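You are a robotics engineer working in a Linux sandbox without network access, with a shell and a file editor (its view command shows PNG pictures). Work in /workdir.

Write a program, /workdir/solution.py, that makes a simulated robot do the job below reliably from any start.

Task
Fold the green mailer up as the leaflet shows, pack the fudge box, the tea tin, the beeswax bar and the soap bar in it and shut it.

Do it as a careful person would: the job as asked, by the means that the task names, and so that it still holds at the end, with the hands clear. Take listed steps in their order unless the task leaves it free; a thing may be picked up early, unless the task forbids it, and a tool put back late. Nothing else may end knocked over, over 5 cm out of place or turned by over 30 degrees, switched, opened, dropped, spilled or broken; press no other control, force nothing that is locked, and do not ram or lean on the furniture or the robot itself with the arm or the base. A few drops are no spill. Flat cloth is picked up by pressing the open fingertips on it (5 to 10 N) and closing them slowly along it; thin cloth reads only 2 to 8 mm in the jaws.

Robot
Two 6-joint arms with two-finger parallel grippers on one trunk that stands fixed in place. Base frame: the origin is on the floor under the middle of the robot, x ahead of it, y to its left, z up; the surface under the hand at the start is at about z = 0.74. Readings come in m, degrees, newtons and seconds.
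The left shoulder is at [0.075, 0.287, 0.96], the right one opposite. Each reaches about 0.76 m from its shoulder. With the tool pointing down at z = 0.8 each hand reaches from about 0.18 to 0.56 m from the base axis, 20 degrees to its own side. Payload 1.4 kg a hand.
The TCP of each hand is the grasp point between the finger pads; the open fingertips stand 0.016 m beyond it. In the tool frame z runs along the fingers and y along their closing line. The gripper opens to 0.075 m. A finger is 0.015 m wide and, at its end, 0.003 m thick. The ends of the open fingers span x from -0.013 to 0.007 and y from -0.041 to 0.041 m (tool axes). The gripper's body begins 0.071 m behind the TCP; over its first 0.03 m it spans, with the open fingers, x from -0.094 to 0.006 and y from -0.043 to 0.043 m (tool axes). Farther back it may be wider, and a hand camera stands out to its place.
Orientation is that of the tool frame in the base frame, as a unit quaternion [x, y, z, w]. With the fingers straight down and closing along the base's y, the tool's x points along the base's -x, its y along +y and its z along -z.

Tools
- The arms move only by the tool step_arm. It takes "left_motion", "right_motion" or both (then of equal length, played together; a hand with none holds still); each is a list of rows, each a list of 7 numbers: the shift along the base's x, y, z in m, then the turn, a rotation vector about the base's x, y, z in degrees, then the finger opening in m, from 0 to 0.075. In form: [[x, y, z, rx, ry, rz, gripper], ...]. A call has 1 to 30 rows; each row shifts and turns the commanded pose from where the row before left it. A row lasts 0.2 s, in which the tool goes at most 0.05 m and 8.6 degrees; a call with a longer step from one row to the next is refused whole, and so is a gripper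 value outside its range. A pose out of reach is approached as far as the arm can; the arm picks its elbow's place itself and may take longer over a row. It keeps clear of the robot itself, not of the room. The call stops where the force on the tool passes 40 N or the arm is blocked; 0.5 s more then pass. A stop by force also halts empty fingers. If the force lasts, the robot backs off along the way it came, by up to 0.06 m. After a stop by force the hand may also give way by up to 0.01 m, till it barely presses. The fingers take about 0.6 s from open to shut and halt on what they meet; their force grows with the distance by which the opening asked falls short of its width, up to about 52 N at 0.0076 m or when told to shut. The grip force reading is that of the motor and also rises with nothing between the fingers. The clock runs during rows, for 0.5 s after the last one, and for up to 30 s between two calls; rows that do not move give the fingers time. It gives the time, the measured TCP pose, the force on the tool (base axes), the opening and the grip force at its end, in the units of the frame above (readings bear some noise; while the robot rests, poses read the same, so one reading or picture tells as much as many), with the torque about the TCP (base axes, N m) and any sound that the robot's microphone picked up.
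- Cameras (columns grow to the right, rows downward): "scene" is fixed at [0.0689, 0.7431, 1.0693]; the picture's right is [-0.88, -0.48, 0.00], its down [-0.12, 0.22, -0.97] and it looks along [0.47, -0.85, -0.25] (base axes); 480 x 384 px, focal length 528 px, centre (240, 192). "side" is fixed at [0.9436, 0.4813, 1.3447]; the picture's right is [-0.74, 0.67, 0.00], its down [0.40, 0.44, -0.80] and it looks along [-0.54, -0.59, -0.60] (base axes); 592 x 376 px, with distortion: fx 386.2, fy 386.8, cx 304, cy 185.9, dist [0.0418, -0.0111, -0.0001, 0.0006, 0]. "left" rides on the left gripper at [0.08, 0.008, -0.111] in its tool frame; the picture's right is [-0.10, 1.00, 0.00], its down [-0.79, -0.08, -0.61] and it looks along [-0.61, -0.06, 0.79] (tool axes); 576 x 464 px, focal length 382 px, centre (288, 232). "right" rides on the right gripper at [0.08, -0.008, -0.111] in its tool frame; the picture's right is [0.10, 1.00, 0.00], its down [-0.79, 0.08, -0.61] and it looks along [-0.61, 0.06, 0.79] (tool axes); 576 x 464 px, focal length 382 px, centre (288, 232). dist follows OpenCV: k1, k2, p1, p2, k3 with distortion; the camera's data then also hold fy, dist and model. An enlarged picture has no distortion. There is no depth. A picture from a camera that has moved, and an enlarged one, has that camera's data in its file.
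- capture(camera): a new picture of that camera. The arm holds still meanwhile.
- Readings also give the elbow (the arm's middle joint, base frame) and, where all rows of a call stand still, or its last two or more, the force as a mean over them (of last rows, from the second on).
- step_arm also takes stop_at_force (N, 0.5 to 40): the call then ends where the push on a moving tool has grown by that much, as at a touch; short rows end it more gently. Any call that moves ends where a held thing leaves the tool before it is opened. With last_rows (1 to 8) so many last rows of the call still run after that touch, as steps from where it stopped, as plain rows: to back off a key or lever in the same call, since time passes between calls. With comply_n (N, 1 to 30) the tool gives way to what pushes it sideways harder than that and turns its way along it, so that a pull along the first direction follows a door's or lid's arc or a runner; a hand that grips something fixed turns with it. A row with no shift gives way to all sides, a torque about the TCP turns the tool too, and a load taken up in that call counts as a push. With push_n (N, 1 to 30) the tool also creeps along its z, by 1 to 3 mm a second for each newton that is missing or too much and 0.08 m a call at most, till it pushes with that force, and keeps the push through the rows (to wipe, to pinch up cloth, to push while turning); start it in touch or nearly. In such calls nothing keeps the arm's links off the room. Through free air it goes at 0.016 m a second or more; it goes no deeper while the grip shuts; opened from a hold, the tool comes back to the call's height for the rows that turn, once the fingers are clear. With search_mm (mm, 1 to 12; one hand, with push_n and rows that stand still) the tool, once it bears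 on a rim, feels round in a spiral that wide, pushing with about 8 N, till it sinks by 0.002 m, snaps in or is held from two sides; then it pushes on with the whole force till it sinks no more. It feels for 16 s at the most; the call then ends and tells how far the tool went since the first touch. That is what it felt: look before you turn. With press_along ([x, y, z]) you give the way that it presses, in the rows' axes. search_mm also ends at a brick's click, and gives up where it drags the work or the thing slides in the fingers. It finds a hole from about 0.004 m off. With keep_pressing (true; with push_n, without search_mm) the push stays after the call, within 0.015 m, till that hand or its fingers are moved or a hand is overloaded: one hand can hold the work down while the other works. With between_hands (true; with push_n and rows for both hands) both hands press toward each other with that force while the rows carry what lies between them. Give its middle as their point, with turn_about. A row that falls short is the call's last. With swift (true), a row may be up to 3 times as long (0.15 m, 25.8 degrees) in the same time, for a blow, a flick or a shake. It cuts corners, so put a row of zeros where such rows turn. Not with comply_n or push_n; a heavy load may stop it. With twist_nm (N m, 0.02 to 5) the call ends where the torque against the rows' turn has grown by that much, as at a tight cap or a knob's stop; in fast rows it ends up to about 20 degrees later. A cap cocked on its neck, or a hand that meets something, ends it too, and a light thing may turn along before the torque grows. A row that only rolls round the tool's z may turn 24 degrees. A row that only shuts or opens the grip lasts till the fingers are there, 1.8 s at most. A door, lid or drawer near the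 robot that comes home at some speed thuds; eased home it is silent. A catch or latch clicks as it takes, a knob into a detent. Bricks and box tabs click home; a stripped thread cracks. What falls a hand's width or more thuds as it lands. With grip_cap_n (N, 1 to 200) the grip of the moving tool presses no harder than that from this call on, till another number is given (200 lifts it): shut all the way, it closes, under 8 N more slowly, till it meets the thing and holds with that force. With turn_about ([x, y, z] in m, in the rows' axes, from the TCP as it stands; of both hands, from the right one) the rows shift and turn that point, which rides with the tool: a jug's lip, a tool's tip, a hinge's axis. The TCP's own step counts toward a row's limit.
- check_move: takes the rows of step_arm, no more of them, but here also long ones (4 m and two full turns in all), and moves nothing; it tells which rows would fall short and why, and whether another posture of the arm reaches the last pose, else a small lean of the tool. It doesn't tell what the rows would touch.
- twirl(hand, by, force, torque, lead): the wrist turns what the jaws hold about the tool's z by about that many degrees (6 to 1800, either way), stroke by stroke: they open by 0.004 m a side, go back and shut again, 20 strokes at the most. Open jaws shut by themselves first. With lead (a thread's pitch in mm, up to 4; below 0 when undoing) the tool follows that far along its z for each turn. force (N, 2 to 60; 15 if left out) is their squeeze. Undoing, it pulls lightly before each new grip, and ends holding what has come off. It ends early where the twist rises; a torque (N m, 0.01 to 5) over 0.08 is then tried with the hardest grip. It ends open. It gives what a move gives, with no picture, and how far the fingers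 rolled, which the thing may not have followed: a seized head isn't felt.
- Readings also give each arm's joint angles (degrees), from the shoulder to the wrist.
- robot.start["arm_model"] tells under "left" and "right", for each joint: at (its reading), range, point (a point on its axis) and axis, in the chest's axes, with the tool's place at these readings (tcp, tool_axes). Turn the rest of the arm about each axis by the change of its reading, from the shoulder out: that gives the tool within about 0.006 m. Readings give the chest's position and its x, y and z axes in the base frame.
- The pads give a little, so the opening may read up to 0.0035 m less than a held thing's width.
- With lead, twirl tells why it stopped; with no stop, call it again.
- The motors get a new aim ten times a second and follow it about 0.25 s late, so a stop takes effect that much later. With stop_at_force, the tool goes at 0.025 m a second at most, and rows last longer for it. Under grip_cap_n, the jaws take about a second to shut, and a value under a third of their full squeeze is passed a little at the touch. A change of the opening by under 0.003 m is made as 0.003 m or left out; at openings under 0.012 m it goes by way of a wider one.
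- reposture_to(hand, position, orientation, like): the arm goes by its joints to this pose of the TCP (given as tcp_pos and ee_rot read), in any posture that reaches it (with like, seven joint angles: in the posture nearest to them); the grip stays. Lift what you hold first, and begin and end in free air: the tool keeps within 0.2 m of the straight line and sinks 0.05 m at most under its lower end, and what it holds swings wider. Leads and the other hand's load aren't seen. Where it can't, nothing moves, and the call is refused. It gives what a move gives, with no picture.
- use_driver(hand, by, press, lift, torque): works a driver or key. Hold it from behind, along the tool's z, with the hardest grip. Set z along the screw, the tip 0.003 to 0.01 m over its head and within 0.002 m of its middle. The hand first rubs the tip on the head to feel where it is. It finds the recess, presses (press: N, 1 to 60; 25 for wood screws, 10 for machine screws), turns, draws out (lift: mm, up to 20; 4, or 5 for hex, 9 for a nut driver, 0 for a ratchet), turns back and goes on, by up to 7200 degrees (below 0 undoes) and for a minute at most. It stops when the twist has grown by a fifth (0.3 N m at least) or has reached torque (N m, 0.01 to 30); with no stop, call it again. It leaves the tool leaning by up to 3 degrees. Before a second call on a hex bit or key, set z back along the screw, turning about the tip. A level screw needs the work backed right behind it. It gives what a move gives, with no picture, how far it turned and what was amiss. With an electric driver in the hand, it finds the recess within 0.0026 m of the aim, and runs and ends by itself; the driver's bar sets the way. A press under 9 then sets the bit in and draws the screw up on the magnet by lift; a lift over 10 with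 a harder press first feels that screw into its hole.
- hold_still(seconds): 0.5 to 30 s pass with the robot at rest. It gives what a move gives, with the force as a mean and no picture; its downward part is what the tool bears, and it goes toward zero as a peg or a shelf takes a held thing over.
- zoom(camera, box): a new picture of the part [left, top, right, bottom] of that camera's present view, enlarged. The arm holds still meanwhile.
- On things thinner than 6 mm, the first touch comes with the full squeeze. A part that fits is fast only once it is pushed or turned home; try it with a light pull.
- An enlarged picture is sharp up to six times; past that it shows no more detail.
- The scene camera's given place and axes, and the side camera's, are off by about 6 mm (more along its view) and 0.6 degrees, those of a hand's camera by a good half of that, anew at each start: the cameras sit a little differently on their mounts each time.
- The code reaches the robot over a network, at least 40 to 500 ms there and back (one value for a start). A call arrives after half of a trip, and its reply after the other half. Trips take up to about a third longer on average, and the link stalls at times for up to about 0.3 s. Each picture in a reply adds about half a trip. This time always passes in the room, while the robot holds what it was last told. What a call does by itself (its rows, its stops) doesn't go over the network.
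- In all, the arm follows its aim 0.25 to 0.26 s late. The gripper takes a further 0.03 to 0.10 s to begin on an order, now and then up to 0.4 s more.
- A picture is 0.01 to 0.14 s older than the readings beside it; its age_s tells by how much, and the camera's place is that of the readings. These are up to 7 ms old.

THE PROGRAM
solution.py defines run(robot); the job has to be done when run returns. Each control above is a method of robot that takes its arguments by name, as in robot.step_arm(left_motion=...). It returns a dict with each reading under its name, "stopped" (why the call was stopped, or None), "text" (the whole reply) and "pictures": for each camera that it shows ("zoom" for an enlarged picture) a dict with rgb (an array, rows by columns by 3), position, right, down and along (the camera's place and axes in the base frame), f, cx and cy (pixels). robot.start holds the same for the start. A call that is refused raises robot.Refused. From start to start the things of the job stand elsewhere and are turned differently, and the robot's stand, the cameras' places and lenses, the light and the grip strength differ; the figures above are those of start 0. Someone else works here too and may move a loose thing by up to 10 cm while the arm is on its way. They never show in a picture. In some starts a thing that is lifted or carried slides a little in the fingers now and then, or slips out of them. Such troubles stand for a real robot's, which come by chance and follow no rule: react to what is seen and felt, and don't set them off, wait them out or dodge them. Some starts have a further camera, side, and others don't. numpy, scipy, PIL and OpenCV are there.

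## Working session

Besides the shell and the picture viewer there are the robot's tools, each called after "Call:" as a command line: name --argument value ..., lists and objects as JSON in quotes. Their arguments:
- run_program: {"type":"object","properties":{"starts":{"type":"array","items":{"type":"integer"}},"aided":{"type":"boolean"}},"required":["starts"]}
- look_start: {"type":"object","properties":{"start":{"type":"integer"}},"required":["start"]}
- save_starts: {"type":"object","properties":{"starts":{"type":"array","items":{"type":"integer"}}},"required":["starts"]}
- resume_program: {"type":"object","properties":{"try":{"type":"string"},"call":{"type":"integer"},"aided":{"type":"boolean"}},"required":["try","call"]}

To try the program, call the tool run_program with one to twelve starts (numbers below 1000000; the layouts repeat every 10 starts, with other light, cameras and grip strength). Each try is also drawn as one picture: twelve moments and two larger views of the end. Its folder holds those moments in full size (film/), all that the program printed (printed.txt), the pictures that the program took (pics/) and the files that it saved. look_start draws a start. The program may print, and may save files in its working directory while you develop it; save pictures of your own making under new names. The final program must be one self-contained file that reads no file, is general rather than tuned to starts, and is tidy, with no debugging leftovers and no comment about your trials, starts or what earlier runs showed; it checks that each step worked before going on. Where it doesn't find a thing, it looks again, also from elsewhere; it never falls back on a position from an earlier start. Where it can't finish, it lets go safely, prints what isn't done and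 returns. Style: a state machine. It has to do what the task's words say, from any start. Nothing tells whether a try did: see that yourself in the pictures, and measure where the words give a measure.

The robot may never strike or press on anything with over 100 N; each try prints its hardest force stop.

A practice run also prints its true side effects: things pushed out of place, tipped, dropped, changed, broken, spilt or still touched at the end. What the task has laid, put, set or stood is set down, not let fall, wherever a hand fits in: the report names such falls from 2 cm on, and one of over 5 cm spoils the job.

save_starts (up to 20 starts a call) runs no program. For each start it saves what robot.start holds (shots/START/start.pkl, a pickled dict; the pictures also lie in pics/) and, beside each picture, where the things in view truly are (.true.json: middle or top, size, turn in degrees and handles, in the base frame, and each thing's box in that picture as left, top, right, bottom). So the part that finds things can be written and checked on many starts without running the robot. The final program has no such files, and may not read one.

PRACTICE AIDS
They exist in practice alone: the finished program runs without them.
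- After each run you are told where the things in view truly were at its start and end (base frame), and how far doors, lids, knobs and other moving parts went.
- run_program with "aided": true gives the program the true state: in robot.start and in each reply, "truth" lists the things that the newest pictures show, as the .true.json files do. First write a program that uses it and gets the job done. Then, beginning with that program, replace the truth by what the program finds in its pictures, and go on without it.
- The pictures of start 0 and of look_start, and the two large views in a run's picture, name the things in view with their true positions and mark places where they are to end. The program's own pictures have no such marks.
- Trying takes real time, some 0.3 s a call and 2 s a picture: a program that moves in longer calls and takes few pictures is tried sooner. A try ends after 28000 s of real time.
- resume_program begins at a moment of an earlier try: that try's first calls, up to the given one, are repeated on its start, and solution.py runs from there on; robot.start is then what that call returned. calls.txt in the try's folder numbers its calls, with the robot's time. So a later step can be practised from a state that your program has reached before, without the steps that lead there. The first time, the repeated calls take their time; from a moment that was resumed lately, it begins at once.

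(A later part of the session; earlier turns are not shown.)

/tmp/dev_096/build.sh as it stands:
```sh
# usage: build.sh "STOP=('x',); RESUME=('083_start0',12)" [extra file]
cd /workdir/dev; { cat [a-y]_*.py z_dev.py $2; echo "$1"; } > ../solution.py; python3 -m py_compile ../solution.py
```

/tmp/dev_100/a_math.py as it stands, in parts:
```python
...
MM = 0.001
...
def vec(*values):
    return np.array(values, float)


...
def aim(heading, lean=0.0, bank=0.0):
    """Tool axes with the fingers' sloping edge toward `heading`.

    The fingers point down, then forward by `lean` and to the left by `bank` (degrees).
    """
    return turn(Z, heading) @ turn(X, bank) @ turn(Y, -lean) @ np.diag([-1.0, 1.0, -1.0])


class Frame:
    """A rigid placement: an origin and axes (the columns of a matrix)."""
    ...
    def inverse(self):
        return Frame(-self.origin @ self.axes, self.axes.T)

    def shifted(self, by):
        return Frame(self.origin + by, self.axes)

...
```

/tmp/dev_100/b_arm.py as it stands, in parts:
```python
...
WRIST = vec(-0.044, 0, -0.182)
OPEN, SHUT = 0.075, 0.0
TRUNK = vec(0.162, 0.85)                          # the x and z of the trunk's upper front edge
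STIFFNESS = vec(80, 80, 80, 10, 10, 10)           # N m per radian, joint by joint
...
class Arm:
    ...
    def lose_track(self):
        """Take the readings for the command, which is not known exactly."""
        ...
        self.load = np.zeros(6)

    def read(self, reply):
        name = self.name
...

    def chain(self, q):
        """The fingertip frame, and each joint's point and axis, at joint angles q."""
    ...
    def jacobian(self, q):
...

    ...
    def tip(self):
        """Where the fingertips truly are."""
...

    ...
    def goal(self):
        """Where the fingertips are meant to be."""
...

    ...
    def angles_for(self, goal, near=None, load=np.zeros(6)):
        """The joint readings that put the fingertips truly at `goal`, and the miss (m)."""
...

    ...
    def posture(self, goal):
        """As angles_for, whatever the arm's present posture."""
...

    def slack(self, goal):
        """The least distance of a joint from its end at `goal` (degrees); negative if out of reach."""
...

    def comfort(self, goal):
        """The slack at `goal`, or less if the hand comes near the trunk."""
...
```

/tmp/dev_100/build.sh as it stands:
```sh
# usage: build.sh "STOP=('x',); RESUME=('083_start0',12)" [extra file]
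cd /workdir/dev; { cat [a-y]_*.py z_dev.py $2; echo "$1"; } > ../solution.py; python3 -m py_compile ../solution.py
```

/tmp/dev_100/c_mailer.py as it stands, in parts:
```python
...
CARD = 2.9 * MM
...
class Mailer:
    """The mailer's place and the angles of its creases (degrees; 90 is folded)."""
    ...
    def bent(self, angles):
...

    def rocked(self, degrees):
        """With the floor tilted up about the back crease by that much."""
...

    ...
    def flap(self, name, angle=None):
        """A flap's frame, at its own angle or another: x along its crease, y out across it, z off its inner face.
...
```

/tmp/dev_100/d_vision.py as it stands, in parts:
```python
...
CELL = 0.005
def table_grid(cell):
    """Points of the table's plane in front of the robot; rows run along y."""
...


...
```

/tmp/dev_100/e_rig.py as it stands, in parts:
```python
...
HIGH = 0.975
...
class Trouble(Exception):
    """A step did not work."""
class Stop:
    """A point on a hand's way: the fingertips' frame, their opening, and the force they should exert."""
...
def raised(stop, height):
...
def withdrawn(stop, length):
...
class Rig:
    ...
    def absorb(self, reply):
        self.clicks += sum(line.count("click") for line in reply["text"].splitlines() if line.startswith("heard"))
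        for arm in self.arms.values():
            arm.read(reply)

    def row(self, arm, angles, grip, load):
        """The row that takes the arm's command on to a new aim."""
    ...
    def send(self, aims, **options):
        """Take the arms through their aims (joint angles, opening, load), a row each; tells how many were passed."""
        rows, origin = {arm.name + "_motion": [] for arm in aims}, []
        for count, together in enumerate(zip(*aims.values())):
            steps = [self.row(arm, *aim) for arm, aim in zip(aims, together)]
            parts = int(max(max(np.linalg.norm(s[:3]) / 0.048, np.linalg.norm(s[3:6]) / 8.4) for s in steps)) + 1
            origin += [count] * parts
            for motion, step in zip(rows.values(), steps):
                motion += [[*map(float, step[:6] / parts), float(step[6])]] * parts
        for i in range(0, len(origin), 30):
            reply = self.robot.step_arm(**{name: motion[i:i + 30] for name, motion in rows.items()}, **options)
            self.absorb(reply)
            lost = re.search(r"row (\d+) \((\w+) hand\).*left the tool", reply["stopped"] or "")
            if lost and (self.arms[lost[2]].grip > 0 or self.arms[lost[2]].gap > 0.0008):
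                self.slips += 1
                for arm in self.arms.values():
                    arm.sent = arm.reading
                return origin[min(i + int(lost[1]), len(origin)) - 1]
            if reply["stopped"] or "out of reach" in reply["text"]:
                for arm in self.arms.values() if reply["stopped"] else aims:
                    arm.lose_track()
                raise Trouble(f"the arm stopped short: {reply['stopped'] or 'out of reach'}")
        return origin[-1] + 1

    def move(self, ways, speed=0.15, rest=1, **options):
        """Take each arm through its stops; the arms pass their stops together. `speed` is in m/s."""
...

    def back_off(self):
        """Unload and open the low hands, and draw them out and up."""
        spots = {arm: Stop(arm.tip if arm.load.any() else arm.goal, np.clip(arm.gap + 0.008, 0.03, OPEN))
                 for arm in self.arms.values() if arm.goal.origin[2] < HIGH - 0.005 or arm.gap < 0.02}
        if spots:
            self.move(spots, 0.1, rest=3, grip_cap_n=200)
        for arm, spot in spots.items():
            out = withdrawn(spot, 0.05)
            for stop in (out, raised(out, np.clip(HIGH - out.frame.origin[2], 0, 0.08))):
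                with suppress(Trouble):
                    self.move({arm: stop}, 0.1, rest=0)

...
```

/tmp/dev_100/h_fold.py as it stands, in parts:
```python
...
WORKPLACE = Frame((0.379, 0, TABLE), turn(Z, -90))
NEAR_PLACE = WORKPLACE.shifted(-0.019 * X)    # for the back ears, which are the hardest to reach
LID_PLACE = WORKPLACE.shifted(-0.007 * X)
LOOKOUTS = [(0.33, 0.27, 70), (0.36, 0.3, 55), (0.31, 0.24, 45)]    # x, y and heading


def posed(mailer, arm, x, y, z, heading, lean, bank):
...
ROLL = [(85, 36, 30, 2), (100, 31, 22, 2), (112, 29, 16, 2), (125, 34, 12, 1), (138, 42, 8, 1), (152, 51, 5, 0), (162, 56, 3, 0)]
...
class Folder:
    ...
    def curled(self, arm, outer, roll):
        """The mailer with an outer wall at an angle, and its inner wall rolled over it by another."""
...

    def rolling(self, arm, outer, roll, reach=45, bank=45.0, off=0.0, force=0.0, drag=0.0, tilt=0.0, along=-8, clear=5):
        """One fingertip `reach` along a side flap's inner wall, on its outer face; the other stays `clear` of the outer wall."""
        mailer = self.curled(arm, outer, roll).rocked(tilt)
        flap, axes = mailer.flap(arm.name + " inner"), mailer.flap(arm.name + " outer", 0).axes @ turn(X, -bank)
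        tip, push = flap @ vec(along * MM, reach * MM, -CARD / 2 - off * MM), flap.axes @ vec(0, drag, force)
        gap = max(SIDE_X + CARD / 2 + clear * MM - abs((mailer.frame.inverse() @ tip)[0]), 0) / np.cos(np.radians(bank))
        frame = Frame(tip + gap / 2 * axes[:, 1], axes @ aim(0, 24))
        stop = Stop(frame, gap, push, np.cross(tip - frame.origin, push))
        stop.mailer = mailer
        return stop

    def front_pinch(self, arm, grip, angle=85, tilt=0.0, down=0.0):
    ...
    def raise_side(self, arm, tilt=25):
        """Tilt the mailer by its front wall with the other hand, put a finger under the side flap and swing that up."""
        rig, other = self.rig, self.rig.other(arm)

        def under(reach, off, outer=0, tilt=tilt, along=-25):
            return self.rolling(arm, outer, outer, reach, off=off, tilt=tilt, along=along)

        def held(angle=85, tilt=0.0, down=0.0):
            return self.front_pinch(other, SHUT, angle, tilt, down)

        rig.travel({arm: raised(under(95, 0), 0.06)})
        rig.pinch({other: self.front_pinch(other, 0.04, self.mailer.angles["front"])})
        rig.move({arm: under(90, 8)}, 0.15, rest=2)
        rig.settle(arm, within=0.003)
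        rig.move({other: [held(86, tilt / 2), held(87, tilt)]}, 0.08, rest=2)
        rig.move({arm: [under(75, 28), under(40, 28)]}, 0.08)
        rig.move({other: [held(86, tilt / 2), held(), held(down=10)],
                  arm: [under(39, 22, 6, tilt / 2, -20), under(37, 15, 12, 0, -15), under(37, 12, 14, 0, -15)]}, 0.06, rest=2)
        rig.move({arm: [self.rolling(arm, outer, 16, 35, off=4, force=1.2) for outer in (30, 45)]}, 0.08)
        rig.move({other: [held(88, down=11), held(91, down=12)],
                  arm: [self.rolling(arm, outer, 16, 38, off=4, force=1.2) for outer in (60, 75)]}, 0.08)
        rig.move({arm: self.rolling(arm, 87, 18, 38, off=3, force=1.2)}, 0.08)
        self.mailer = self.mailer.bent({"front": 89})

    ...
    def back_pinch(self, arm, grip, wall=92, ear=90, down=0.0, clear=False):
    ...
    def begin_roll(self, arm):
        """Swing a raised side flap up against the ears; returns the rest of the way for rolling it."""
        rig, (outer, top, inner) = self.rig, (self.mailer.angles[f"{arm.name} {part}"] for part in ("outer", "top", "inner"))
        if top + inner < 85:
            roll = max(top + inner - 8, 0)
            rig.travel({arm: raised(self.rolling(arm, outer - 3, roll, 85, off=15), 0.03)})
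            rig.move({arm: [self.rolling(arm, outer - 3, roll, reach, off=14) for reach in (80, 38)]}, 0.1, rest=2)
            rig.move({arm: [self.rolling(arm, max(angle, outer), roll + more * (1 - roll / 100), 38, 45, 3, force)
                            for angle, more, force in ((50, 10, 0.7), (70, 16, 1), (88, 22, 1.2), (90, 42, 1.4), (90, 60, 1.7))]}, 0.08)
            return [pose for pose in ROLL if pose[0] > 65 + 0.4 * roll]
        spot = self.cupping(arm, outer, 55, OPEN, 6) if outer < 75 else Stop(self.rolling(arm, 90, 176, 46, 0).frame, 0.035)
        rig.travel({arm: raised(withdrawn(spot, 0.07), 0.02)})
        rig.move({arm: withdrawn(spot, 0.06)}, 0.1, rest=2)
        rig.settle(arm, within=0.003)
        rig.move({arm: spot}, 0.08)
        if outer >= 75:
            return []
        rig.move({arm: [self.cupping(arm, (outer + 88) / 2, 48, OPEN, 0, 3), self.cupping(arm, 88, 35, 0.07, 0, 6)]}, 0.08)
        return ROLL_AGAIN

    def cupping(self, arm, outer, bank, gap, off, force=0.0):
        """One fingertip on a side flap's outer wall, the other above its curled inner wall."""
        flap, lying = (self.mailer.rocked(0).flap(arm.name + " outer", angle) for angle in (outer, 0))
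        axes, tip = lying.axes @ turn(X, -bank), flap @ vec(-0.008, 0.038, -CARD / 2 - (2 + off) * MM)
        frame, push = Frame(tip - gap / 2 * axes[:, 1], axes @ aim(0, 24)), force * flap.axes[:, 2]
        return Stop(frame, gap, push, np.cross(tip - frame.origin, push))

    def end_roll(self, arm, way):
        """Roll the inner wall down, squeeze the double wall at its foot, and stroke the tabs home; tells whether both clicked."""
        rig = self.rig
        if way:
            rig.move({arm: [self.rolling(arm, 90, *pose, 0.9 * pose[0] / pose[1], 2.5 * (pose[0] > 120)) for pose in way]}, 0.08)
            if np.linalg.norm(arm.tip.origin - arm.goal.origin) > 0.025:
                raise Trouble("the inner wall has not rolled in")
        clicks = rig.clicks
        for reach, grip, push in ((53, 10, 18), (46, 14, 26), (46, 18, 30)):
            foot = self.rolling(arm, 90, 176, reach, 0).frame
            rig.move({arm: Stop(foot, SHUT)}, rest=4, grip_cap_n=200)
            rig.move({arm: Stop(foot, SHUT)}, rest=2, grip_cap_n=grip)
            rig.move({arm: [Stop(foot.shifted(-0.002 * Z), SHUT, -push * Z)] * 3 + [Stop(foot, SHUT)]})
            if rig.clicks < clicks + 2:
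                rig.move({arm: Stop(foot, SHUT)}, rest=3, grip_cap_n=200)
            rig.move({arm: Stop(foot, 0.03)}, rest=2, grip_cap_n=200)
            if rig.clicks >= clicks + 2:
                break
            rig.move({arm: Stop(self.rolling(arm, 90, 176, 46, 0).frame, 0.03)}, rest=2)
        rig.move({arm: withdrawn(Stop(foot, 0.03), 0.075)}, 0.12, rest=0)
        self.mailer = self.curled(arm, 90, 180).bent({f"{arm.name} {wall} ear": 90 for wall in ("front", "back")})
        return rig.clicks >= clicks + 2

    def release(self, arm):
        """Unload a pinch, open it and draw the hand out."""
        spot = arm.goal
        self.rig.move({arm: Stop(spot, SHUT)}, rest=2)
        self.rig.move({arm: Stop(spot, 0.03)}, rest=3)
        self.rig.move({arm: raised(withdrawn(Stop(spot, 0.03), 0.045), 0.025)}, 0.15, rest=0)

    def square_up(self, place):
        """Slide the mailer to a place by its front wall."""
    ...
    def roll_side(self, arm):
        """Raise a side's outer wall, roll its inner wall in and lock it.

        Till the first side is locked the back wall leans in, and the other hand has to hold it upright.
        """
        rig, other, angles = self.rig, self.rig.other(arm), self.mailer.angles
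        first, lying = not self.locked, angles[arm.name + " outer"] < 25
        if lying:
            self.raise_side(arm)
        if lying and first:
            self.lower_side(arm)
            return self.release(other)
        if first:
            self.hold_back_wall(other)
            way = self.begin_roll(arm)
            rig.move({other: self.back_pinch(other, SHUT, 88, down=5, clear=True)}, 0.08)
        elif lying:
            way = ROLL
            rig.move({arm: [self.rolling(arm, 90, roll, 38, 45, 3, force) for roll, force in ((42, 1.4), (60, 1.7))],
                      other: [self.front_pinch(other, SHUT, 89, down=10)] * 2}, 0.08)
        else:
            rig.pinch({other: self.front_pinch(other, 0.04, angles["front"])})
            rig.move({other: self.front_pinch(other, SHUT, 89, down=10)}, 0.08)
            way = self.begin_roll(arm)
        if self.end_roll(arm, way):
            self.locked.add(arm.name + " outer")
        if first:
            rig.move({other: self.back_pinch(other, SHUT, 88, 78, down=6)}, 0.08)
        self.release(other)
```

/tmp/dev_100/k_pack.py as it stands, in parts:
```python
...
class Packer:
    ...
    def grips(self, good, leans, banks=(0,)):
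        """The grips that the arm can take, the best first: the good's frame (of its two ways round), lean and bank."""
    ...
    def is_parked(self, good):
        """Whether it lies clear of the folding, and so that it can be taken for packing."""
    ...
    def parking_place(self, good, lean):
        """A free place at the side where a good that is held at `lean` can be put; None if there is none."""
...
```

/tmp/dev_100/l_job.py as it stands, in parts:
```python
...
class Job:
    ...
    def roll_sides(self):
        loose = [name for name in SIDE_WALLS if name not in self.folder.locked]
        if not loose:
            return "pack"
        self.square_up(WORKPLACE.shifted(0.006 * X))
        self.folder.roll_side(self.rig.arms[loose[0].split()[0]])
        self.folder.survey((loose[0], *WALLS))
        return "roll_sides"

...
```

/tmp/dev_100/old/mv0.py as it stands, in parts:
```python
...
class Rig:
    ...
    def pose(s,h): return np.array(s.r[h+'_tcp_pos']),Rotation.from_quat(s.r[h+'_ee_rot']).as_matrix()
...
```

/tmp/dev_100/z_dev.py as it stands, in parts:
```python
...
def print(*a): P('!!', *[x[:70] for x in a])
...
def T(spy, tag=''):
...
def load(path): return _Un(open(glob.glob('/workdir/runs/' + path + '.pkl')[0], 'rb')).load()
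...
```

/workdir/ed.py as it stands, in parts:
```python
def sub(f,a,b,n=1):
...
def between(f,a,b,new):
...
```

```bash
cd /workdir; cp -r dev /tmp/dev_101; cat > /tmp/ed1.py <<'E'
from ed import *
f='h_fold.py'
sub(f,'''LID_PLACE = WORKPLACE.shifted(-0.007 * X)
''','''LID_PLACE = WORKPLACE.shifted(-0.007 * X)
ROLL_PLACE = WORKPLACE.shifted(0.006 * X)
PRESS_PLACE = WORKPLACE.shifted(0.03 * X)     # where a hand that leans far keeps clear of the trunk
''')
sub(f,'tilt=0.0, along=-8, clear=5):','tilt=0.0, along=16, clear=5):')
sub(f,'''        frame = Frame(tip + gap / 2 * axes[:, 1], axes @ aim(0, 24))
''','''        frame = Frame(tip + gap / 2 * axes[:, 1], axes @ aim(0, np.interp(along, [-8, 16], [24, 36])))
''')
sub(f,'''[self.rolling(arm, outer, 16, 35, off=4, force=1.2) for outer in (30, 45)]''','''[self.rolling(arm, outer, 16, 35, off=4, force=1.2, along=along) for outer, along in ((30, -8), (45, 0))]''')
sub(f,'''[self.rolling(arm, outer, 16, 38, off=4, force=1.2) for outer in (60, 75)]''','''[self.rolling(arm, outer, 16, 38, off=4, force=1.2, along=along) for outer, along in ((60, 8), (75, 16))]''')
sub(f,'vec(-0.008, 0.038, -CARD / 2 - (2 + off) * MM)','vec(0.016, 0.038, -CARD / 2 - (2 + off) * MM)')
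sub(f,'Frame(tip - gap / 2 * axes[:, 1], axes @ aim(0, 24)), force','Frame(tip - gap / 2 * axes[:, 1], axes @ aim(0, 36)), force')
between(f,'    def end_roll(self, arm, way):','    def release(self, arm):','''    def astride(self, arm, gap, lean=36, height=17, force=0.0, aside=0):
        """A finger on each side of a double wall; leaning far, the hand's body bears on the wall's ridge with `force`."""
        floor = self.mailer.rocked(0)
        tips = floor.frame @ (vec(-arm.side * (105.2 + aside), 18, height) * MM)
        frame = Stop(Frame(tips, floor.flap(arm.name + " outer", 0).axes @ aim(0, lean))).frame
        return Stop(frame, gap, -force * Z, np.cross(frame.axes @ BODY_EDGE, -force * Z))

    def carry(self, place):
        """Slide the mailer to a place with both hands, as they hold it."""
        motion = place @ self.mailer.rocked(0).frame.inverse()
        self.rig.move({arm: Stop(motion @ arm.goal, SHUT, *arm.load.reshape(2, 3)) for arm in self.rig.arms.values()}, 0.06)
        self.mailer = Mailer(place, self.mailer.angles)

    def press_tabs(self, arm):
        """Keep a double wall shut with the fingers and press on its ridge; tells whether both tabs clicked."""
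        rig, clicks = self.rig, self.rig.clicks
        rig.move({arm: self.astride(arm, SHUT)}, rest=4)
        self.carry(PRESS_PLACE)
        for force, gap in ((16, 0.009), (24, 0.009), (29, 0.0095), (29, 0.0085)):
            if rig.clicks >= clicks + 2:
                break
            rig.move({arm: self.astride(arm, gap, 36, 17)}, rest=3)
            rig.move({arm: [self.astride(arm, gap, 48, 16, 2), self.astride(arm, gap, 48, 14, force)]}, 0.06, rest=2)
            rig.move({arm: self.astride(arm, gap, 48, 15)}, 0.12)
            rig.move({arm: self.astride(arm, SHUT)}, 0.1, rest=3)
        self.carry(LID_PLACE if self.locked else ROLL_PLACE)
        return rig.clicks >= clicks + 2

    def end_roll(self, arm, way):
        """Roll the inner wall down and lock it; tells whether that worked. A loose wall needs room to spring back."""
        rig, locked = self.rig, False
        try:
            if way:
                rig.move({arm: [self.rolling(arm, 90, *pose, 0.9 * pose[0] / pose[1], 2.5 * (pose[0] > 120)) for pose in way]}, 0.08)
                if np.linalg.norm(arm.tip.origin - arm.goal.origin) > 0.03:
                    raise Trouble("the inner wall has not rolled in")
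            locked = self.press_tabs(arm)
        finally:
            rig.move({arm: Stop(arm.goal)}, 0.1)
            free = self.astride(arm, 0.03) if locked else self.astride(arm, OPEN, height=32, aside=16)
            rig.move({arm: Stop(arm.goal, 0.03)}, rest=2)
            rig.move({arm: free}, 0.06, rest=2)
            rig.move({arm: raised(withdrawn(free, 0.03), 0.05)}, 0.12, rest=0)
        self.mailer = self.curled(arm, 90, 180).bent({f"{arm.name} {wall} ear": 90 for wall in ("front", "back")})
        return locked

''')
sub(f,'Stop(self.rolling(arm, 90, 176, 46, 0).frame, 0.035)','self.astride(arm, 0.035)')
sub(f,'Till the first side is locked the back wall leans in,','Till the first side is locked the back wall leans out,')
sub('b_arm.py','OPEN, SHUT = 0.075','BODY_EDGE = vec(0.006, 0, -0.087)                 # the front edge of the gripper\'s body, from the fingertips\nOPEN, SHUT = 0.075')
sub('l_job.py','self.square_up(WORKPLACE.shifted(0.006 * X))','self.square_up(ROLL_PLACE)')
sub('e_rig.py','''                for arm in self.arms.values() if reply["stopped"] else aims:
                    arm.lose_track()
''','''                for arm in self.arms.values():
                    if reply["stopped"] or arm in aims and not arm.load.any():
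                        arm.lose_track()
''')
between('e_rig.py','    def back_off(self):','        for arm, spot in spots.items():\n            out =','''    def back_off(self):
        """Unload the low hands, then open them, and draw them out and up."""
        spots = {arm: Stop(arm.tip if arm.load.any() else arm.goal, np.clip(arm.gap + 0.008, 0.03, OPEN))
                 for arm in self.arms.values() if arm.goal.origin[2] < HIGH - 0.005 or arm.gap < 0.02}
        if spots:
            self.move({arm: Stop(spot.frame) for arm, spot in spots.items()}, 0.1, rest=2)
            self.move(spots, 0.1, rest=3, grip_cap_n=200)
''')
E
python3 /tmp/ed1.py; cat ed.py; cat > /tmp/q.py <<'E'
exec(open('/workdir/dev/zz_off.py').read())
for run,c in (('100_start50',357),('100_start53',334)):
    job,TT=load(f'{run}/c_{c}'); f=job.folder; m0=f.mailer
    for arm in (job.rig.right,job.rig.left):
      f.mailer=m0
      ways=[f.rolling(arm,37,0,85,off=15),f.rolling(arm,30,0,85,off=15),f.rolling(arm,37,0,38,off=14),f.rolling(arm,70,16,38),f.rolling(arm,90,42,38),f.rolling(arm,90,60,38)]+[f.rolling(arm,90,*p) for p in ROLL]+[f.cupping(arm,52,55,OPEN,6),withdrawn(f.cupping(arm,52,55,OPEN,6),.07),f.astride(arm,0),raised(withdrawn(f.astride(arm,0),.03),.05)]
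      print(arm.name,[round(arm.comfort(w.frame)) for w in ways])
      f.mailer=Mailer(PRESS_PLACE,m0.angles); s=f.astride(arm,0,48,14,29)
      q,miss=arm.angles_for(s.frame,arm.posture(s.frame)[0],s.load); cc=q+arm.jacobian(q)[1].T@s.load/STIFFNESS; t=arm.chain(cc)[0]
      print('  back pinch',round(arm.slack(f.back_pinch(arm,0,88).frame)),'front',round(arm.slack(f.front_pinch(arm,0,88).frame)),np.degrees(cc).round(),(t@arm.mount.origin*1000).round())
job,TT=load('100_start52/c_52'); p=job.packer
for g in p.goods: print(g.name,g.frame.origin.round(3),round(g.frame.yaw),p.is_parked(g),[(l,p.parking_place(g,l) is not None) for _,l,b in p.grips(g, range(-10, 45, 9), (0, -8, 8))[:4]])
G=table_grid(CELL); print(G.shape,G[0,0],G[-1,-1]); im=np.uint8(p.bare)*255
cv2.imwrite('/tmp/m.png',cv2.resize(im,None,fx=4,fy=4,interpolation=0))
E
python3 /tmp/q.py; sed -n '/^def bare_table/,$p' dev/d_vision.py; grep -n "def lightest_wood" -A22 dev/d_vision.py
```

```text
def sub(f,a,b,n=1):
    f='/workdir/dev/'+f; s=open(f).read(); assert a in s,(f,a[:60]); open(f,'w').write(s.replace(a,b) if n==0 else s.replace(a,b,n))
def between(f,a,b,new):
    f='/workdir/dev/'+f; s=open(f).read(); i=s.index(a); j=s.index(b,i+1) if b else len(s); open(f,'w').write(s[:i]+new+s[j:])
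right [21, 21, 21, 22, 20, 20, 20, 20, 20, 20, 20, 20, 20, 20, 7, 21, 17]
  back pinch 51 front 53 [ 35.  37. 141. -16. 113.  28.] [ 193. -173.  753.]
left [18, 18, 18, 20, 19, 19, 19, 19, 19, 19, 19, 19, 19, 19, 5, 20, 16]
  back pinch 57 front 59 [ 38.  40. 136. -11. 113.  30.] [200. 154. 751.]
right [24, 24, 23, 24, 22, 22, 22, 22, 22, 22, 22, 22, 22, 22, 9, 23, 19]
  back pinch 54 front 56 [ 37.  39. 138. -13. 114.  26.] [ 199. -170.  753.]
left [17, 17, 18, 20, 19, 19, 19, 19, 19, 19, 19, 19, 19, 19, 5, 20, 17]
  back pinch 56 front 58 [ 36.  40. 136. -12. 112.  25.] [207. 168. 753.]
beeswax bar [ 0.4 -0.2  0.7] -58 False [(17, False), (8, False), (8, False), (26, False)]
tea tin [0.6 0.3 0.7] -84 False []
soap bar [ 0.5 -0.3  0.7] 47 False [(17, False), (8, False), (26, False), (35, False)]
fudge box [0.3 0.5 0.7] 78 True [(17, True), (8, True), (26, True), (-1, True)]
(300, 220, 3) [-0.1 -0.8  0.7] [1.  0.7 0.7]
def bare_table(views):
    """Which cells of the table's grid show nothing but the table."""
    grid, votes = table_grid(CELL), 0
    for view in views:
        tones, seen = view.sample(cv2.GaussianBlur(view.tones, (0, 0), 2), grid)
        plain = (np.abs(tones[..., 1] + 0.05) < 0.3) & (np.ptp(tones, axis=-1) < 0.22)
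        votes = votes + np.where(plain, 1, -1) * seen / np.linalg.norm(grid - view.frame.origin, axis=-1) ** 4
    return cv2.medianBlur(np.uint8(votes > 0), 3) > 0


def fingertip_marks(gap):
    return np.array([(0.0055, side * (gap / 2 + 0.0012), 0) for side in (1, -1)])


def find_fingertips(view, expected):
    """The pixels of the two fingertips' ends, or None where they do not stand out."""
    light, found = view.rgb.max(2).astype(np.float32), []
    for x, y in np.int32(expected):
        patch = cv2.resize(light[y - 32:y + 40, x - 32:x + 32], None, fx=4, fy=4, interpolation=cv2.INTER_LINEAR)
        dark, bright = np.percentile(patch, 4), np.percentile(patch, 55)
        solid = cv2.morphologyEx(np.uint8(patch < (dark + bright) / 2), cv2.MORPH_OPEN, np.ones((9, 9), np.uint8))
        _, labels, stats, _ = cv2.connectedComponentsWithStats(solid)
        if bright < dark + 50 or len(stats) < 2:
            return None
        rows, columns = np.nonzero(labels == 1 + np.argmax(stats[1:, cv2.CC_STAT_AREA]))
        end = columns[rows < rows.min() + 12]
        if rows.min() < 4 or np.ptp(end) > 56:
            return None
        found.append((x - 32 + (end.mean() + 0.5) / 4, y - 32 + rows.min() / 4))
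    return np.array(found)
45:    def lightest_wood(self):
46-        colours = self.rgb[self.wood | ~self.wood.any()]
47-        return np.median(colours[colours[:, 1] >= np.percentile(colours[:, 1], 30)], 0).astype(np.float32)
48-
49-    @cached_property
50-    def tones(self):
51-        """The logarithms of the colours, less those of the table."""
52-        return np.log((self.rgb + np.float32(12)) / (self.table_colour + 12))
53-
54-    @cached_property
55-    def glare(self):
56-        """Whatever is bluer or pinker than wood, as a coloured thing is where it shines."""
57-        red, green, blue = self.tones.transpose(2, 0, 1)
58-        return np.clip(3 * np.maximum(blue - red - 0.17, red + blue - 2 * green - 0.12), 0, 0.7) * (self.green < 8)
59-
60-    def balance(self, point):
61-        """Judge colours by the table round a point."""
62-        ring = np.stack(np.meshgrid(*[np.linspace(-0.08, 0.08, 17)] * 2, 0), -1)[:, :, 0]
63-        tones, seen = self.sample(self.tones, point + ring)
64-        bare = seen & (self.sample(np.uint8(self.wood), point + ring)[0] > 0) & (np.linalg.norm(ring, axis=-1) > 0.05)
65-        if bare.sum() > 20:
66-            self.tones = self.tones - np.median(tones[bare], 0)
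67-
```

View /tmp/m.png

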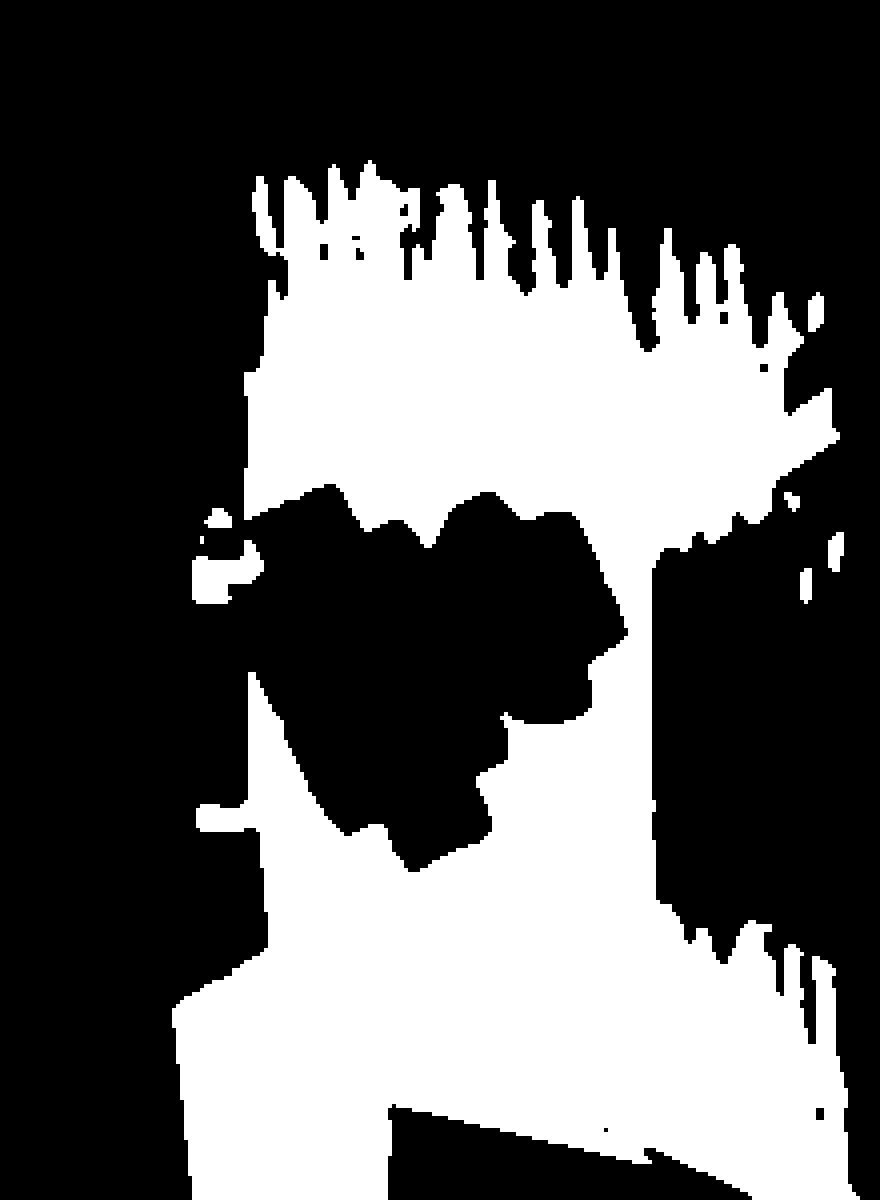

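```bash
cd /workdir/dev; sh build.sh "STOP=('pack',); RESUME=('100_start53',334); TRIES=3"; cd ..; cat > /tmp/q.py <<'E'
exec(open('/workdir/dev/zz_off.py').read())
views,TT=load('100_start52/scan_*')
ims=[cv2.resize(v.rgb[...,::-1],(384,309)) for v in views]
print([v.table_colour for v in views[:2]])
cv2.imwrite('/tmp/m.png',np.vstack([np.hstack(ims[1:9:2]),np.hstack(ims[0:8:2])]))
E
python3 /tmp/q.py; sed -n 1,44p dev/d_vision.py; ls runs/*/scan_* | wc -l
```

```text
[array([228., 195., 144.], dtype=float32), array([229., 192., 139.], dtype=float32)]


# ---------------------------------------------------------------- seeing

def camera_frame(picture):
    return Frame(picture["position"], orthonormal(np.c_[picture["right"], picture["down"], picture["along"]]))


class View:
    """A picture, the camera's place, and how well that place is known (m, radians)."""

    def __init__(self, picture, frame, spread):
        self.rgb, self.f, self.centre = picture["rgb"], picture["f"], vec(picture["cx"], picture["cy"])
        self.frame, self.spread = frame, np.repeat(spread, 3)
        self.hidden = np.zeros(self.rgb.shape[:2], np.uint8)
        colours = self.rgb.astype(np.float32)
        self.green = cv2.GaussianBlur(colours[..., 1] - np.maximum(colours[..., 0], colours[..., 2]), (0, 0), 0.7)

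    def project(self, points):
        local = self.frame.inverse() @ points
        return local[..., :2] / np.maximum(local[..., 2:], 0.005) * self.f + self.centre

    def on_plane(self, pixels, height):
        rays = np.c_[(np.atleast_2d(pixels) - self.centre) / self.f, np.ones(len(np.atleast_2d(pixels)))] @ self.frame.axes.T
        return self.frame.origin + rays * (height - self.frame.origin[2]) / np.minimum(rays[:, 2:], -1e-3)

    def sample(self, image, points):
        """The image's values at a grid of points in the room, and where they are in sight."""
        x, y = np.float32(np.moveaxis(self.project(points) - 0.5, -1, 0))
        seen = cv2.remap(1 - self.hidden, x, y, cv2.INTER_NEAREST) > 0
        return cv2.remap(image, x, y, cv2.INTER_LINEAR), seen

    def hide(self, hulls, margin):
        mask = np.zeros_like(self.hidden)
        for hull in hulls:
            if ((self.frame.inverse() @ hull)[:, 2] > 0.005).any():
                cv2.fillConvexPoly(mask, cv2.convexHull(np.int32(np.clip(self.project(hull), -9999, 9999))), 1)
        self.hidden |= cv2.dilate(mask, cv2.getStructuringElement(cv2.MORPH_ELLIPSE, (2 * margin + 1,) * 2))

    @cached_property
    def wood(self):
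        red, _, blue = self.rgb.transpose(2, 0, 1).astype(np.float32)
        return (red - blue > 0.15 * red + 8) & (self.hidden == 0)

37
```

Call:
resume_program --try "100_start53" --call 334 --aided true

```text
start 53: the program ran to its end; ended at 754 s after 71 calls; force stops 0; side effects: none; picture: runs/102_start53/film.png
truly, at the start (base frame, m): green mailer middle [0.398, 0.118, 0.741], turned -80.0 degrees; fudge box middle [0.351, 0.486, 0.749], turned 34.0 degrees; green mailer inside top [0.401, 0.118, 0.743], turned -80.0 degrees; tea tin middle [0.515, 0.473, 0.749], turned 60.0 degrees; beeswax bar middle [0.484, -0.254, 0.748], turned 49.0 degrees; soap bar middle [0.577, -0.142, 0.749], turned 143.0 degrees; green mailer left front ear middle [0.279, 0.234, 0.741], turned to -0.0 degrees (shut 90.0, open 0.0); green mailer left outer wall middle [0.374, 0.256, 0.741], turned to 0.0 degrees (shut 90.0, open 0.0); green mailer left wall top middle [0.368, 0.29, 0.741], turned to 0.0 degrees (shut 90.0, open 0.0); green mailer left inner wall middle [0.362, 0.324, 0.741], turned to 0.0 degrees (shut 90.0, open 0.0); green mailer front wall middle [0.301, 0.101, 0.741], turned to 0.0 degrees (shut 90.0, open 0.0); green mailer left back ear middle [0.47, 0.267, 0.741], turned to 0.0 degrees (shut 90.0, open 0.0); green mailer back wall middle [0.494, 0.134, 0.741], turned to -0.0 degrees (shut 90.0, open 0.0); green mailer left lid wing middle [0.57, 0.27, 0.741], turned to 0.0 degrees (shut 90.0, open 0.0); green mailer right front ear middle [0.325, -0.031, 0.741], turned to -0.0 degrees (shut 90.0, open 0.0); green mailer right outer wall middle [0.421, -0.02, 0.741], turned to 0.0 degrees (shut 90.0, open 0.0)
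truly, at the end (base frame, m): green mailer middle [0.364, -0.003, 0.741], turned -90.0 degrees; fudge box middle [0.351, 0.486, 0.749], turned 34.0 degrees; green mailer inside top [0.368, -0.003, 0.743], turned -90.0 degrees; tea tin middle [0.515, 0.473, 0.749], turned 60.0 degrees; beeswax bar middle [0.353, -0.42, 0.748], turned -21.0 degrees; soap bar middle [0.44, -0.404, 0.749], turned 165.0 degrees; green mailer right lid wing middle [0.432, -0.125, 0.871], turned to -1.3 degrees (shut 90.0, open 0.0); green mailer left lid wing middle [0.433, 0.117, 0.871], turned to 0.2 degrees (shut 90.0, open 0.0); green mailer right wall top middle [0.364, -0.109, 0.805], turned to 89.0 degrees (shut 90.0, open 0.0); green mailer left wall top middle [0.365, 0.102, 0.805], turned to 88.7 degrees (shut 90.0, open 0.0); green mailer right front ear middle [0.327, -0.108, 0.772], turned to 89.6 degrees (shut 90.0, open 0.0); green mailer right outer wall middle [0.364, -0.112, 0.773], turned to 89.6 degrees (shut 90.0, open 0.0); green mailer left front ear middle [0.328, 0.102, 0.772], turned to 89.6 degrees (shut 90.0, open 0.0); green mailer left outer wall middle [0.365, 0.105, 0.773], turned to 89.6 degrees (shut 90.0, open 0.0); green mailer right inner wall middle [0.364, -0.105, 0.774], turned to 90.4 degrees (shut 90.0, open 0.0); green mailer left inner wall middle [0.365, 0.098, 0.774], turned to 90.6 degrees (shut 90.0, open 0.0)
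truly, parts that move: green mailer left front ear turns from 90 (shut) to 0 (open) degrees: -0 at the start, -35.6 to 154.7 on the way, 89.6 at the end; green mailer left outer wall turns from 90 (shut) to 0 (open) degrees: 0 at the start, 0 to 90.4 on the way, 89.6 at the end; green mailer left wall top turns from 90 (shut) to 0 (open) degrees: 0 at the start, -0.2 to 95.6 on the way, 88.7 at the end; green mailer left inner wall turns from 90 (shut) to 0 (open) degrees: 0 at the start, -0.2 to 108.1 on the way, 90.6 at the end; green mailer front wall turns from 90 (shut) to 0 (open) degrees: 0 at the start, 0 to 151.9 on the way, 89.1 at the end; green mailer left back ear turns from 90 (shut) to 0 (open) degrees: 0 at the start, -17.4 to 150.6 on the way, 89.6 at the end; green mailer back wall turns from 90 (shut) to 0 (open) degrees: -0 at the start, -0 to 92 on the way, 90.6 at the end; green mailer left lid wing turns from 90 (shut) to 0 (open) degrees: 0 at the start, 0 to 0.2 on the way, 0.2 at the end
```

```bash
cd /workdir; ./lv 102_start53 340 420 200 | cut -c1-185
```

```text
 [340] .begin_roll travel r | 378 -2 742 -88.0 LbE=89 LfE=81 back=92 front=85
 [341] .begin_roll r [201.6 14. 55.9] m[0 -2 -1] r1 g0.0 F2/44 | 378 -2 742 -88.0 LbE=89 LfE=81 Router=38 RfE=81 RbE=88
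 [342] .begin_roll r [94.4 15.6 71.1] m[1 0 1] r0 g59.8 P[-1 1 -2] F6/1 | 379 -1 741 -87.0 Rtop=18 Rinner=47 LbE=89 Router=90 LfE=81 RbE=90 RfE=90 Rwing=-5
 [343] .roll_side l [-104.5 25.3 47.6] m[1 4 6] r1 g2.1 P[1 1 -8] F9/58 | 379 -1 742 -88.0 Rtop=18 Rinner=47 LbE=90 Router=90 RbE=90 LfE=81 RfE=90
 [344] .end_roll r [95.2 12.9 12.3] m[-4 -3 2] r1 g31.8 P[2 2 -6] F9/3 | 379 -1 741 -88.0 Router=90 Rinner=126 LbE=90 RbE=90 RfE=90 Rtop=30 LfE=81
 [345] .press_tabs r [106.8 10.9 11.3] m[2 -7 -6] r2 g8.4 F3/56 | 378 -1 742 -88.0 Router=90 Rinner=124 LbE=90 RbE=90 RfE=90 Rtop=56 LfE=81
 [346] JUMP green mailer 20 -2
 [346] .carry l [-100.7 49.6 47.8] m[2 3 6] r1 g2.1 P[1 1 -8] F9/58 ; r [109.8 26.7 10.7] m[2 -9 -6] r2 g8.4 F4/56 | 398 -3 742 -90.0 Router=90 Rinner=122 LbE=91 RbE=90 RfE=90 Rtop=57 L
 [347] .press_tabs r [106.2 11. 12.5] m[1 -7 -5] r2 g10.1 F4/7 | 400 -3 742 -90.0 Router=90 Rinner=122 LbE=90 RbE=90 Rtop=56 RfE=90 LfE=81
 [348] stopped in row 9 (right hand): the held thing left the tool (reset) [-1.4, 0.8, 0.1] [1.2, 0.4, 0.0]
 [349] .press_tabs r [105. 23.3 24.4] m[-1 6 11] r1 g8.4 P[-1 5 -23] F28/58 | 402 -3 742 -90.0 Router=90 Rinner=116 RbE=90 LbE=90 Rtop=64 RfE=90 LfE=81
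 [350] .press_tabs r [107. 21.5 22.3] m[2 4 7] r1 g8.4 F4/58 | 402 -3 741 -90.0 Router=90 Rinner=116 RbE=90 LbE=90 Rtop=64 RfE=90 LfE=81
 [351] .press_tabs r [106.4 22.7 23.4] m[1 5 6] r2 g8.4 F10/58 | 403 -4 745 -89.0 t3 Router=90 Rinner=116 RbE=90 LbE=89 Rtop=64 RfE=90 LfE=81
 [352] .press_tabs r [104.3 19.5 20.5] m[-1 2 4] r1 g9.1 F3/8 | 402 -2 741 -89.0 Router=90 Rinner=120 RbE=90 LbE=90 Rtop=60 RfE=90 LfE=81
 [353] .press_tabs r [106.7 21.5 19.8] m[1 4 7] r1 g9.1 P[-1 3 -28] F32/8 | 402 -2 741 -89.0 Router=90 Rinner=108 RbE=90 LbE=90 Rtop=72 RfE=90 LfE=81
 [354] .press_tabs r [106.3 22.2 20.6] m[1 4 6] r1 g9.5 F4/9 | 402 -2 741 -89.0 Router=90 Rinner=105 RbE=90 LbE=90 Rtop=75 RfE=90 LfE=81
 [355] .press_tabs r [105.3 22.2 21.9] m[0 4 5] r2 g8.8 F7/58 | 403 -2 745 -89.0 t3 Router=90 Rinner=105 RbE=90 LbE=89 Rtop=76 RfE=90 LfE=81
 [356] .press_tabs r [105.1 15.8 18.6] m[0 -2 2] r1 g9.5 F6/3 | 403 -2 741 -89.0 Router=90 Rinner=109 LbE=90 RbE=90 Rtop=71 RfE=90 LfE=81
 [357] heard: click, click
 [357] .press_tabs r [105.9 21.3 18.9] m[-1 5 6] r1 g9.8 P[-1 2 -32] F37/3 | 403 -2 741 -90.0 Rinner=90 Router=90 RbE=90 LbE=90 Rtop=90 RfE=90 LfE=81
 [358] .press_tabs r [105.7 21. 19.3] m[0 3 4] r1 g9.8 F2/3 | 403 -2 741 -90.0 Rinner=90 Router=90 RbE=90 LbE=90 Rtop=90 RfE=90 LfE=81
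 [359] .press_tabs r [104. 20.5 20.8] m[-1 2 4] r2 g8.8 F7/58 | 403 -2 745 -89.0 t3 Rinner=90 Router=90 RbE=90 LbE=90 Rtop=90 RfE=90 LfE=81
 [360] JUMP green mailer 19 0
 [360] .carry l [-106.9 8.4 47.4] m[-1 12 6] r2 g2.1 P[0 -1 -5] F7/58 ; r [104.5 1. 20.3] m[-1 7 3] r2 g8.8 F3/58 | 384 -1 744 -89.0 t2 Router=90 Rinner=90 RbE=90 LbE=90 Rtop=90 RfE=90 
 [361] .end_roll r [104.5 24.9 20.3] m[-1 7 3] r2 g8.8 F4/58 | 384 -1 744 -89.0 t2 Router=90 Rinner=90 RbE=90 LbE=90 Rtop=90 RfE=90 LfE=81
 [362] .end_roll r [104.3 20.2 17.7] m[-1 2 1] r0 g29.7 F3/0 | 384 -1 744 -89.0 t2 Rinner=90 Router=90 LbE=90 RbE=90 Rtop=89 RfE=90 LfE=81
 [363] .end_roll r [104.3 20. 17.6] m[-1 2 1] r0 g29.7 F4/0 | 384 -1 744 -89.0 t2 Rinner=90 Router=90 LbE=89 RbE=90 Rtop=89 RfE=90 LfE=81
 [364] .end_roll r [105.2 -4.2 88.1] m[0 -5 -3] r1 g29.7 F3/0 | 384 -1 743 -89.0 t2 LbE=89 Rtop=89 LfE=81 RfE=90 Rinner=90 Router=90 RbE=90
 [365] .roll_side l [-114.9 32.3 47. ] m[0 10 5] r2 g2.1 P[1 -2 -6] F5/58 | 384 -1 743 -89.0 t1 LbE=78 Rtop=89 LfE=81 RfE=90 Rinner=90 Router=90 RbE=90
 [366] .release l [-115.5 30.2 44.5] m[0 8 3] r2 g2.1 F0/58 | 384 -1 743 -89.0 t1 LbE=78 Rtop=89 LfE=81 RfE=90 Rinner=90 Router=90 RbE=90
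 [367] .release l [-114.5 24.9 42.7] m[1 2 1] r0 g30.1 F2/0 | 384 -2 741 -89.0 LbE=78 Rtop=89 LfE=81 RfE=90 Rinner=90 Router=90 RbE=90
 [368] .release l [-122. -5.8 101.3] m[-1 -2 -2] r1 g30.1 F2/0 | 384 -2 741 -89.0 Rtop=89 RfE=90 Rinner=90 Router=90 LfE=81 RbE=90 LbE=78
 [370] .stand_back travel lr | 384 -2 741 -89.0 Rtop=89 LfE=81 RfE=90 Router=90 Rinner=90
 see 394 1 -89 t0 err [10 3] -0 sh 0.57 front=97 back=91 LfE=84 LbE=80 RfE=89 RbE=90 Router=91 Rtop=91 Rinner=90
== roll_sides @372
 [373] .raise_side travel l | 384 -2 741 -89.0 LfE=81 LbE=78 Rtop=89 RfE=90 Router=90
 [374] .pinch travel r | 384 -2 741 -89.0 Rtop=89 RfE=90 Rinner=90 Router=90 front=88 RbE=90
 [375] .pinch r [74.3 -56.7 80. ] m[0 1 0] r0 g39.9 F2/0 | 384 -2 741 -89.0 Rtop=89 RfE=90 Rinner=90 Router=90 front=88 RbE=90
 [376] .pinch r [55. -62.8 38.8] m[0 -1 0] r0 g39.9 F4/0 | 384 -2 741 -89.0 RfE=90 front=88 Rinner=90 Rtop=89 Router=90 RbE=90 back=91
 [377] .pinch r [52.6 -56.7 41.1] m[-2 5 2] r2 g3.2 F6/58 | 395 -2 743 -91.0 t1 RfE=90 front=91 Rinner=90 Rtop=89 Router=90 RbE=90 back=91
 [378] .raise_side l [-269.3 -24.5 29.8] m[-2 -4 -2] r1 g0.0 F2/43 | 395 -2 743 -91.0 t1 RfE=90 front=91 Rinner=90 Rtop=89 Router=90 RbE=90 back=91
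 [380] .raise_side r [55.5 -44.7 91.1] m[1 -5 -2] r1 g2.4 F6/57 | 386 -5 771 -89.0 t23 RfE=90 front=90 Rinner=90 Rtop=89 Router=90 RbE=90 back=91
 [381] .raise_side l [-222.5 -27.3 12.6] m[-5 2 -1] r1 g0.0 F6/43 | 387 -10 771 -90.0 t23 RfE=90 front=90 Rinner=90 Rtop=89 Router=90 Louter=2 RbE=90 LfE=80
 [382] .raise_side r [57.4 -68.8 40.2] m[2 1 1] r1 g2.4 P[-1 0 -11] F12/59 ; l [-219.1 -15.4 20.5] m[-5 0 -4] r1 g0.0 F4/44 | 385 -9 746 -92.0 t4 Linner=6 RfE=90 front=90 Ltop=7 Rinner=
 [383] .raise_side l [-178.6 -1.8 79.9] m[0 -2 1] r1 g0.0 P[2 1 -1] F4/44 | 385 -9 743 -92.0 t1 Linner=9 RfE=90 Ltop=10 front=87 Rinner=90 Rtop=89 Router=90 Louter=40 LfE=83 LbE=83
 [384] .raise_side r [57.2 -65.8 40.2] m[2 0 1] r1 g2.4 P[0 0 -13] F14/58 ; l [-129.7 13.1 105.6] m[1 -3 -1] r1 g0.0 P[1 1 0] F4/43 | 385 -9 741 -92.0 Linner=6 Ltop=7 RfE=90 front=91 Ri
 [385] .raise_side l [-109.6 14.3 104.2] m[0 -2 0] r0 g12.9 P[1 0 -1] F4/0 | 385 -9 741 -92.0 Linner=6 Ltop=6 RfE=90 front=91 Rinner=90 Rtop=89 Louter=86 Router=90 LbE=89
 [386] .roll_side l [-92.4 19.5 76.1] m[1 4 6] r1 g59.5 P[1 0 -3] F5/0 ; r [57.6 -66.2 40.1] m[2 1 1] r2 g2.4 P[-1 0 -11] F9/58 | 385 -9 741 -92.0 Ltop=36 Linner=14 Louter=90 RfE=90 LbE
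 [387] .end_roll l [-92.1 20.4 16.1] m[7 5 6] r2 g31.8 P[-3 0 -4] F5/1 | 385 -9 741 -91.0 Louter=89 Linner=66 LbE=90 Ltop=96 LfE=90 RfE=90 front=90 Rinner=90 Rtop=89 Router=90
 [388] .press_tabs l [-99.4 18. 18.2] m[6 0 1] r1 g8.4 F1/58 | 387 -7 742 -90.0 Louter=90 Linner=108 LbE=90 Ltop=72 LfE=90 RfE=90 front=88 Rinner=90 Rtop=89 Router=90
 [389] .carry l [-100.8 29.9 18.2] m[3 -4 1] r1 g8.4 F7/58 ; r [54.2 -56.2 39.8] m[-2 -2 1] r1 g2.4 P[0 0 -11] F12/58 | 396 -6 741 -92.0 Louter=90 Linner=107 LbE=90 Ltop=73 LfE=90 RfE=9
 [390] .press_tabs l [-102.6 14.8 17.9] m[3 -3 1] r1 g9.5 F5/3 | 396 -5 741 -92.0 Louter=90 Linner=106 LbE=90 Ltop=74 LfE=90 RfE=90 front=90 Rinner=90 Rtop=89 Router=90
 [391] heard: click, click
 [391] .press_tabs l [-102.2 22.8 23.2] m[4 6 10] r2 g9.5 P[0 3 -21] F22/4 | 396 -5 741 -91.0 Louter=90 Linner=90 LbE=90 Ltop=90 LfE=90 RfE=90 front=90 Rinner=90 Rtop=89 Router=90
 [392] .press_tabs l [-101.7 18.9 18.4] m[4 1 3] r1 g9.5 F2/4 | 396 -5 741 -91.0 Louter=90 Linner=90 LbE=90 Ltop=90 LfE=90 RfE=90 front=90 Rinner=90 Rtop=89 Router=90
 [393] .press_tabs l [-102.3 17.7 18. ] m[3 0 1] r1 g8.8 F6/56 | 396 -5 741 -92.0 Louter=90 Linner=90 LbE=90 Ltop=90 LfE=90 RfE=90 front=90 Rinner=90 Rtop=89 Router=90
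 [394] JUMP green mailer 27 2
 [394] .carry l [-104.9 -12.8 19.2] m[0 6 2] r2 g8.8 F6/56 ; r [53.2 -96.1 40.2] m[-3 9 1] r2 g2.4 P[0 -1 -9] F9/58 | 369 -3 742 -90.0 t1 Louter=90 Linner=91 LbE=90 Ltop=90 LfE=90 RfE=9
 [395] .end_roll l [-104.9 24.1 19.1] m[0 6 2] r2 g8.8 F6/56 | 369 -3 742 -90.0 t1 Louter=90 Linner=91 LbE=90 Ltop=90 LfE=90 RfE=90 front=89 Rinner=90 Rtop=89 Router=90
 [396] .end_roll l [-105.4 21.2 17.9] m[0 3 1] r1 g29.7 F4/0 | 369 -3 742 -90.0 t1 Louter=90 Linner=91 LbE=90 Ltop=89 LfE=90 RfE=90 front=89 Rinner=90 Rtop=89 Router=90
 [397] .end_roll l [-105.4 21.1 17.9] m[0 3 1] r1 g29.7 F4/0 | 369 -3 742 -90.0 t1 Louter=90 Linner=91 LbE=90 Ltop=89 LfE=90 RfE=90 front=89 Rinner=90 Rtop=89 Router=90
 [398] .end_roll l [-105.4 0.8 91.4] m[0 0 0] r0 g29.7 F4/0 | 369 -3 743 -90.0 t1 Ltop=89 RfE=90 front=89 Linner=91 Louter=90 LfE=90 Rinner=90 Rtop=89 Router=90 LbE=90
 [399] .release r [54.3 -65.4 38.6] m[-2 3 0] r1 g2.4 F3/58 | 365 -3 742 -90.0 Ltop=89 RfE=90 front=89 Linner=91 Louter=90 LfE=90 Rinner=90 Rtop=89 Router=90
 [400] .release r [54.5 -65.8 39. ] m[-1 2 0] r1 g30.4 F3/0 | 364 -3 741 -90.0 Ltop=89 RfE=90 front=89 Linner=91 Louter=90 LfE=90 Rinner=90 Rtop=89 Router=90
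 [401] .release r [71.6 -72.2 104.1] m[-3 -4 -1] r0 g30.4 F4/0 | 364 -3 741 -90.0 Ltop=89 Linner=91 Louter=90 LfE=90 LbE=90 Rtop=89 RfE=90 Rinner=90 front=89
 [403] .stand_back travel lr | 364 -3 741 -90.0 Rtop=89 Ltop=89 RfE=90 Router=90 LfE=90 Louter=90 Rinner=90 Linner=91
 see 376 -6 -90 t0 err [12 -3] -0 sh 0.62 front=101 back=89 LfE=90 LbE=90 Louter=91 Ltop=92 Linner=92 RfE=89 RbE=90 Router=92 Rtop=91 Rinner=90
== roll_sides @405
STOPPED at pack
```

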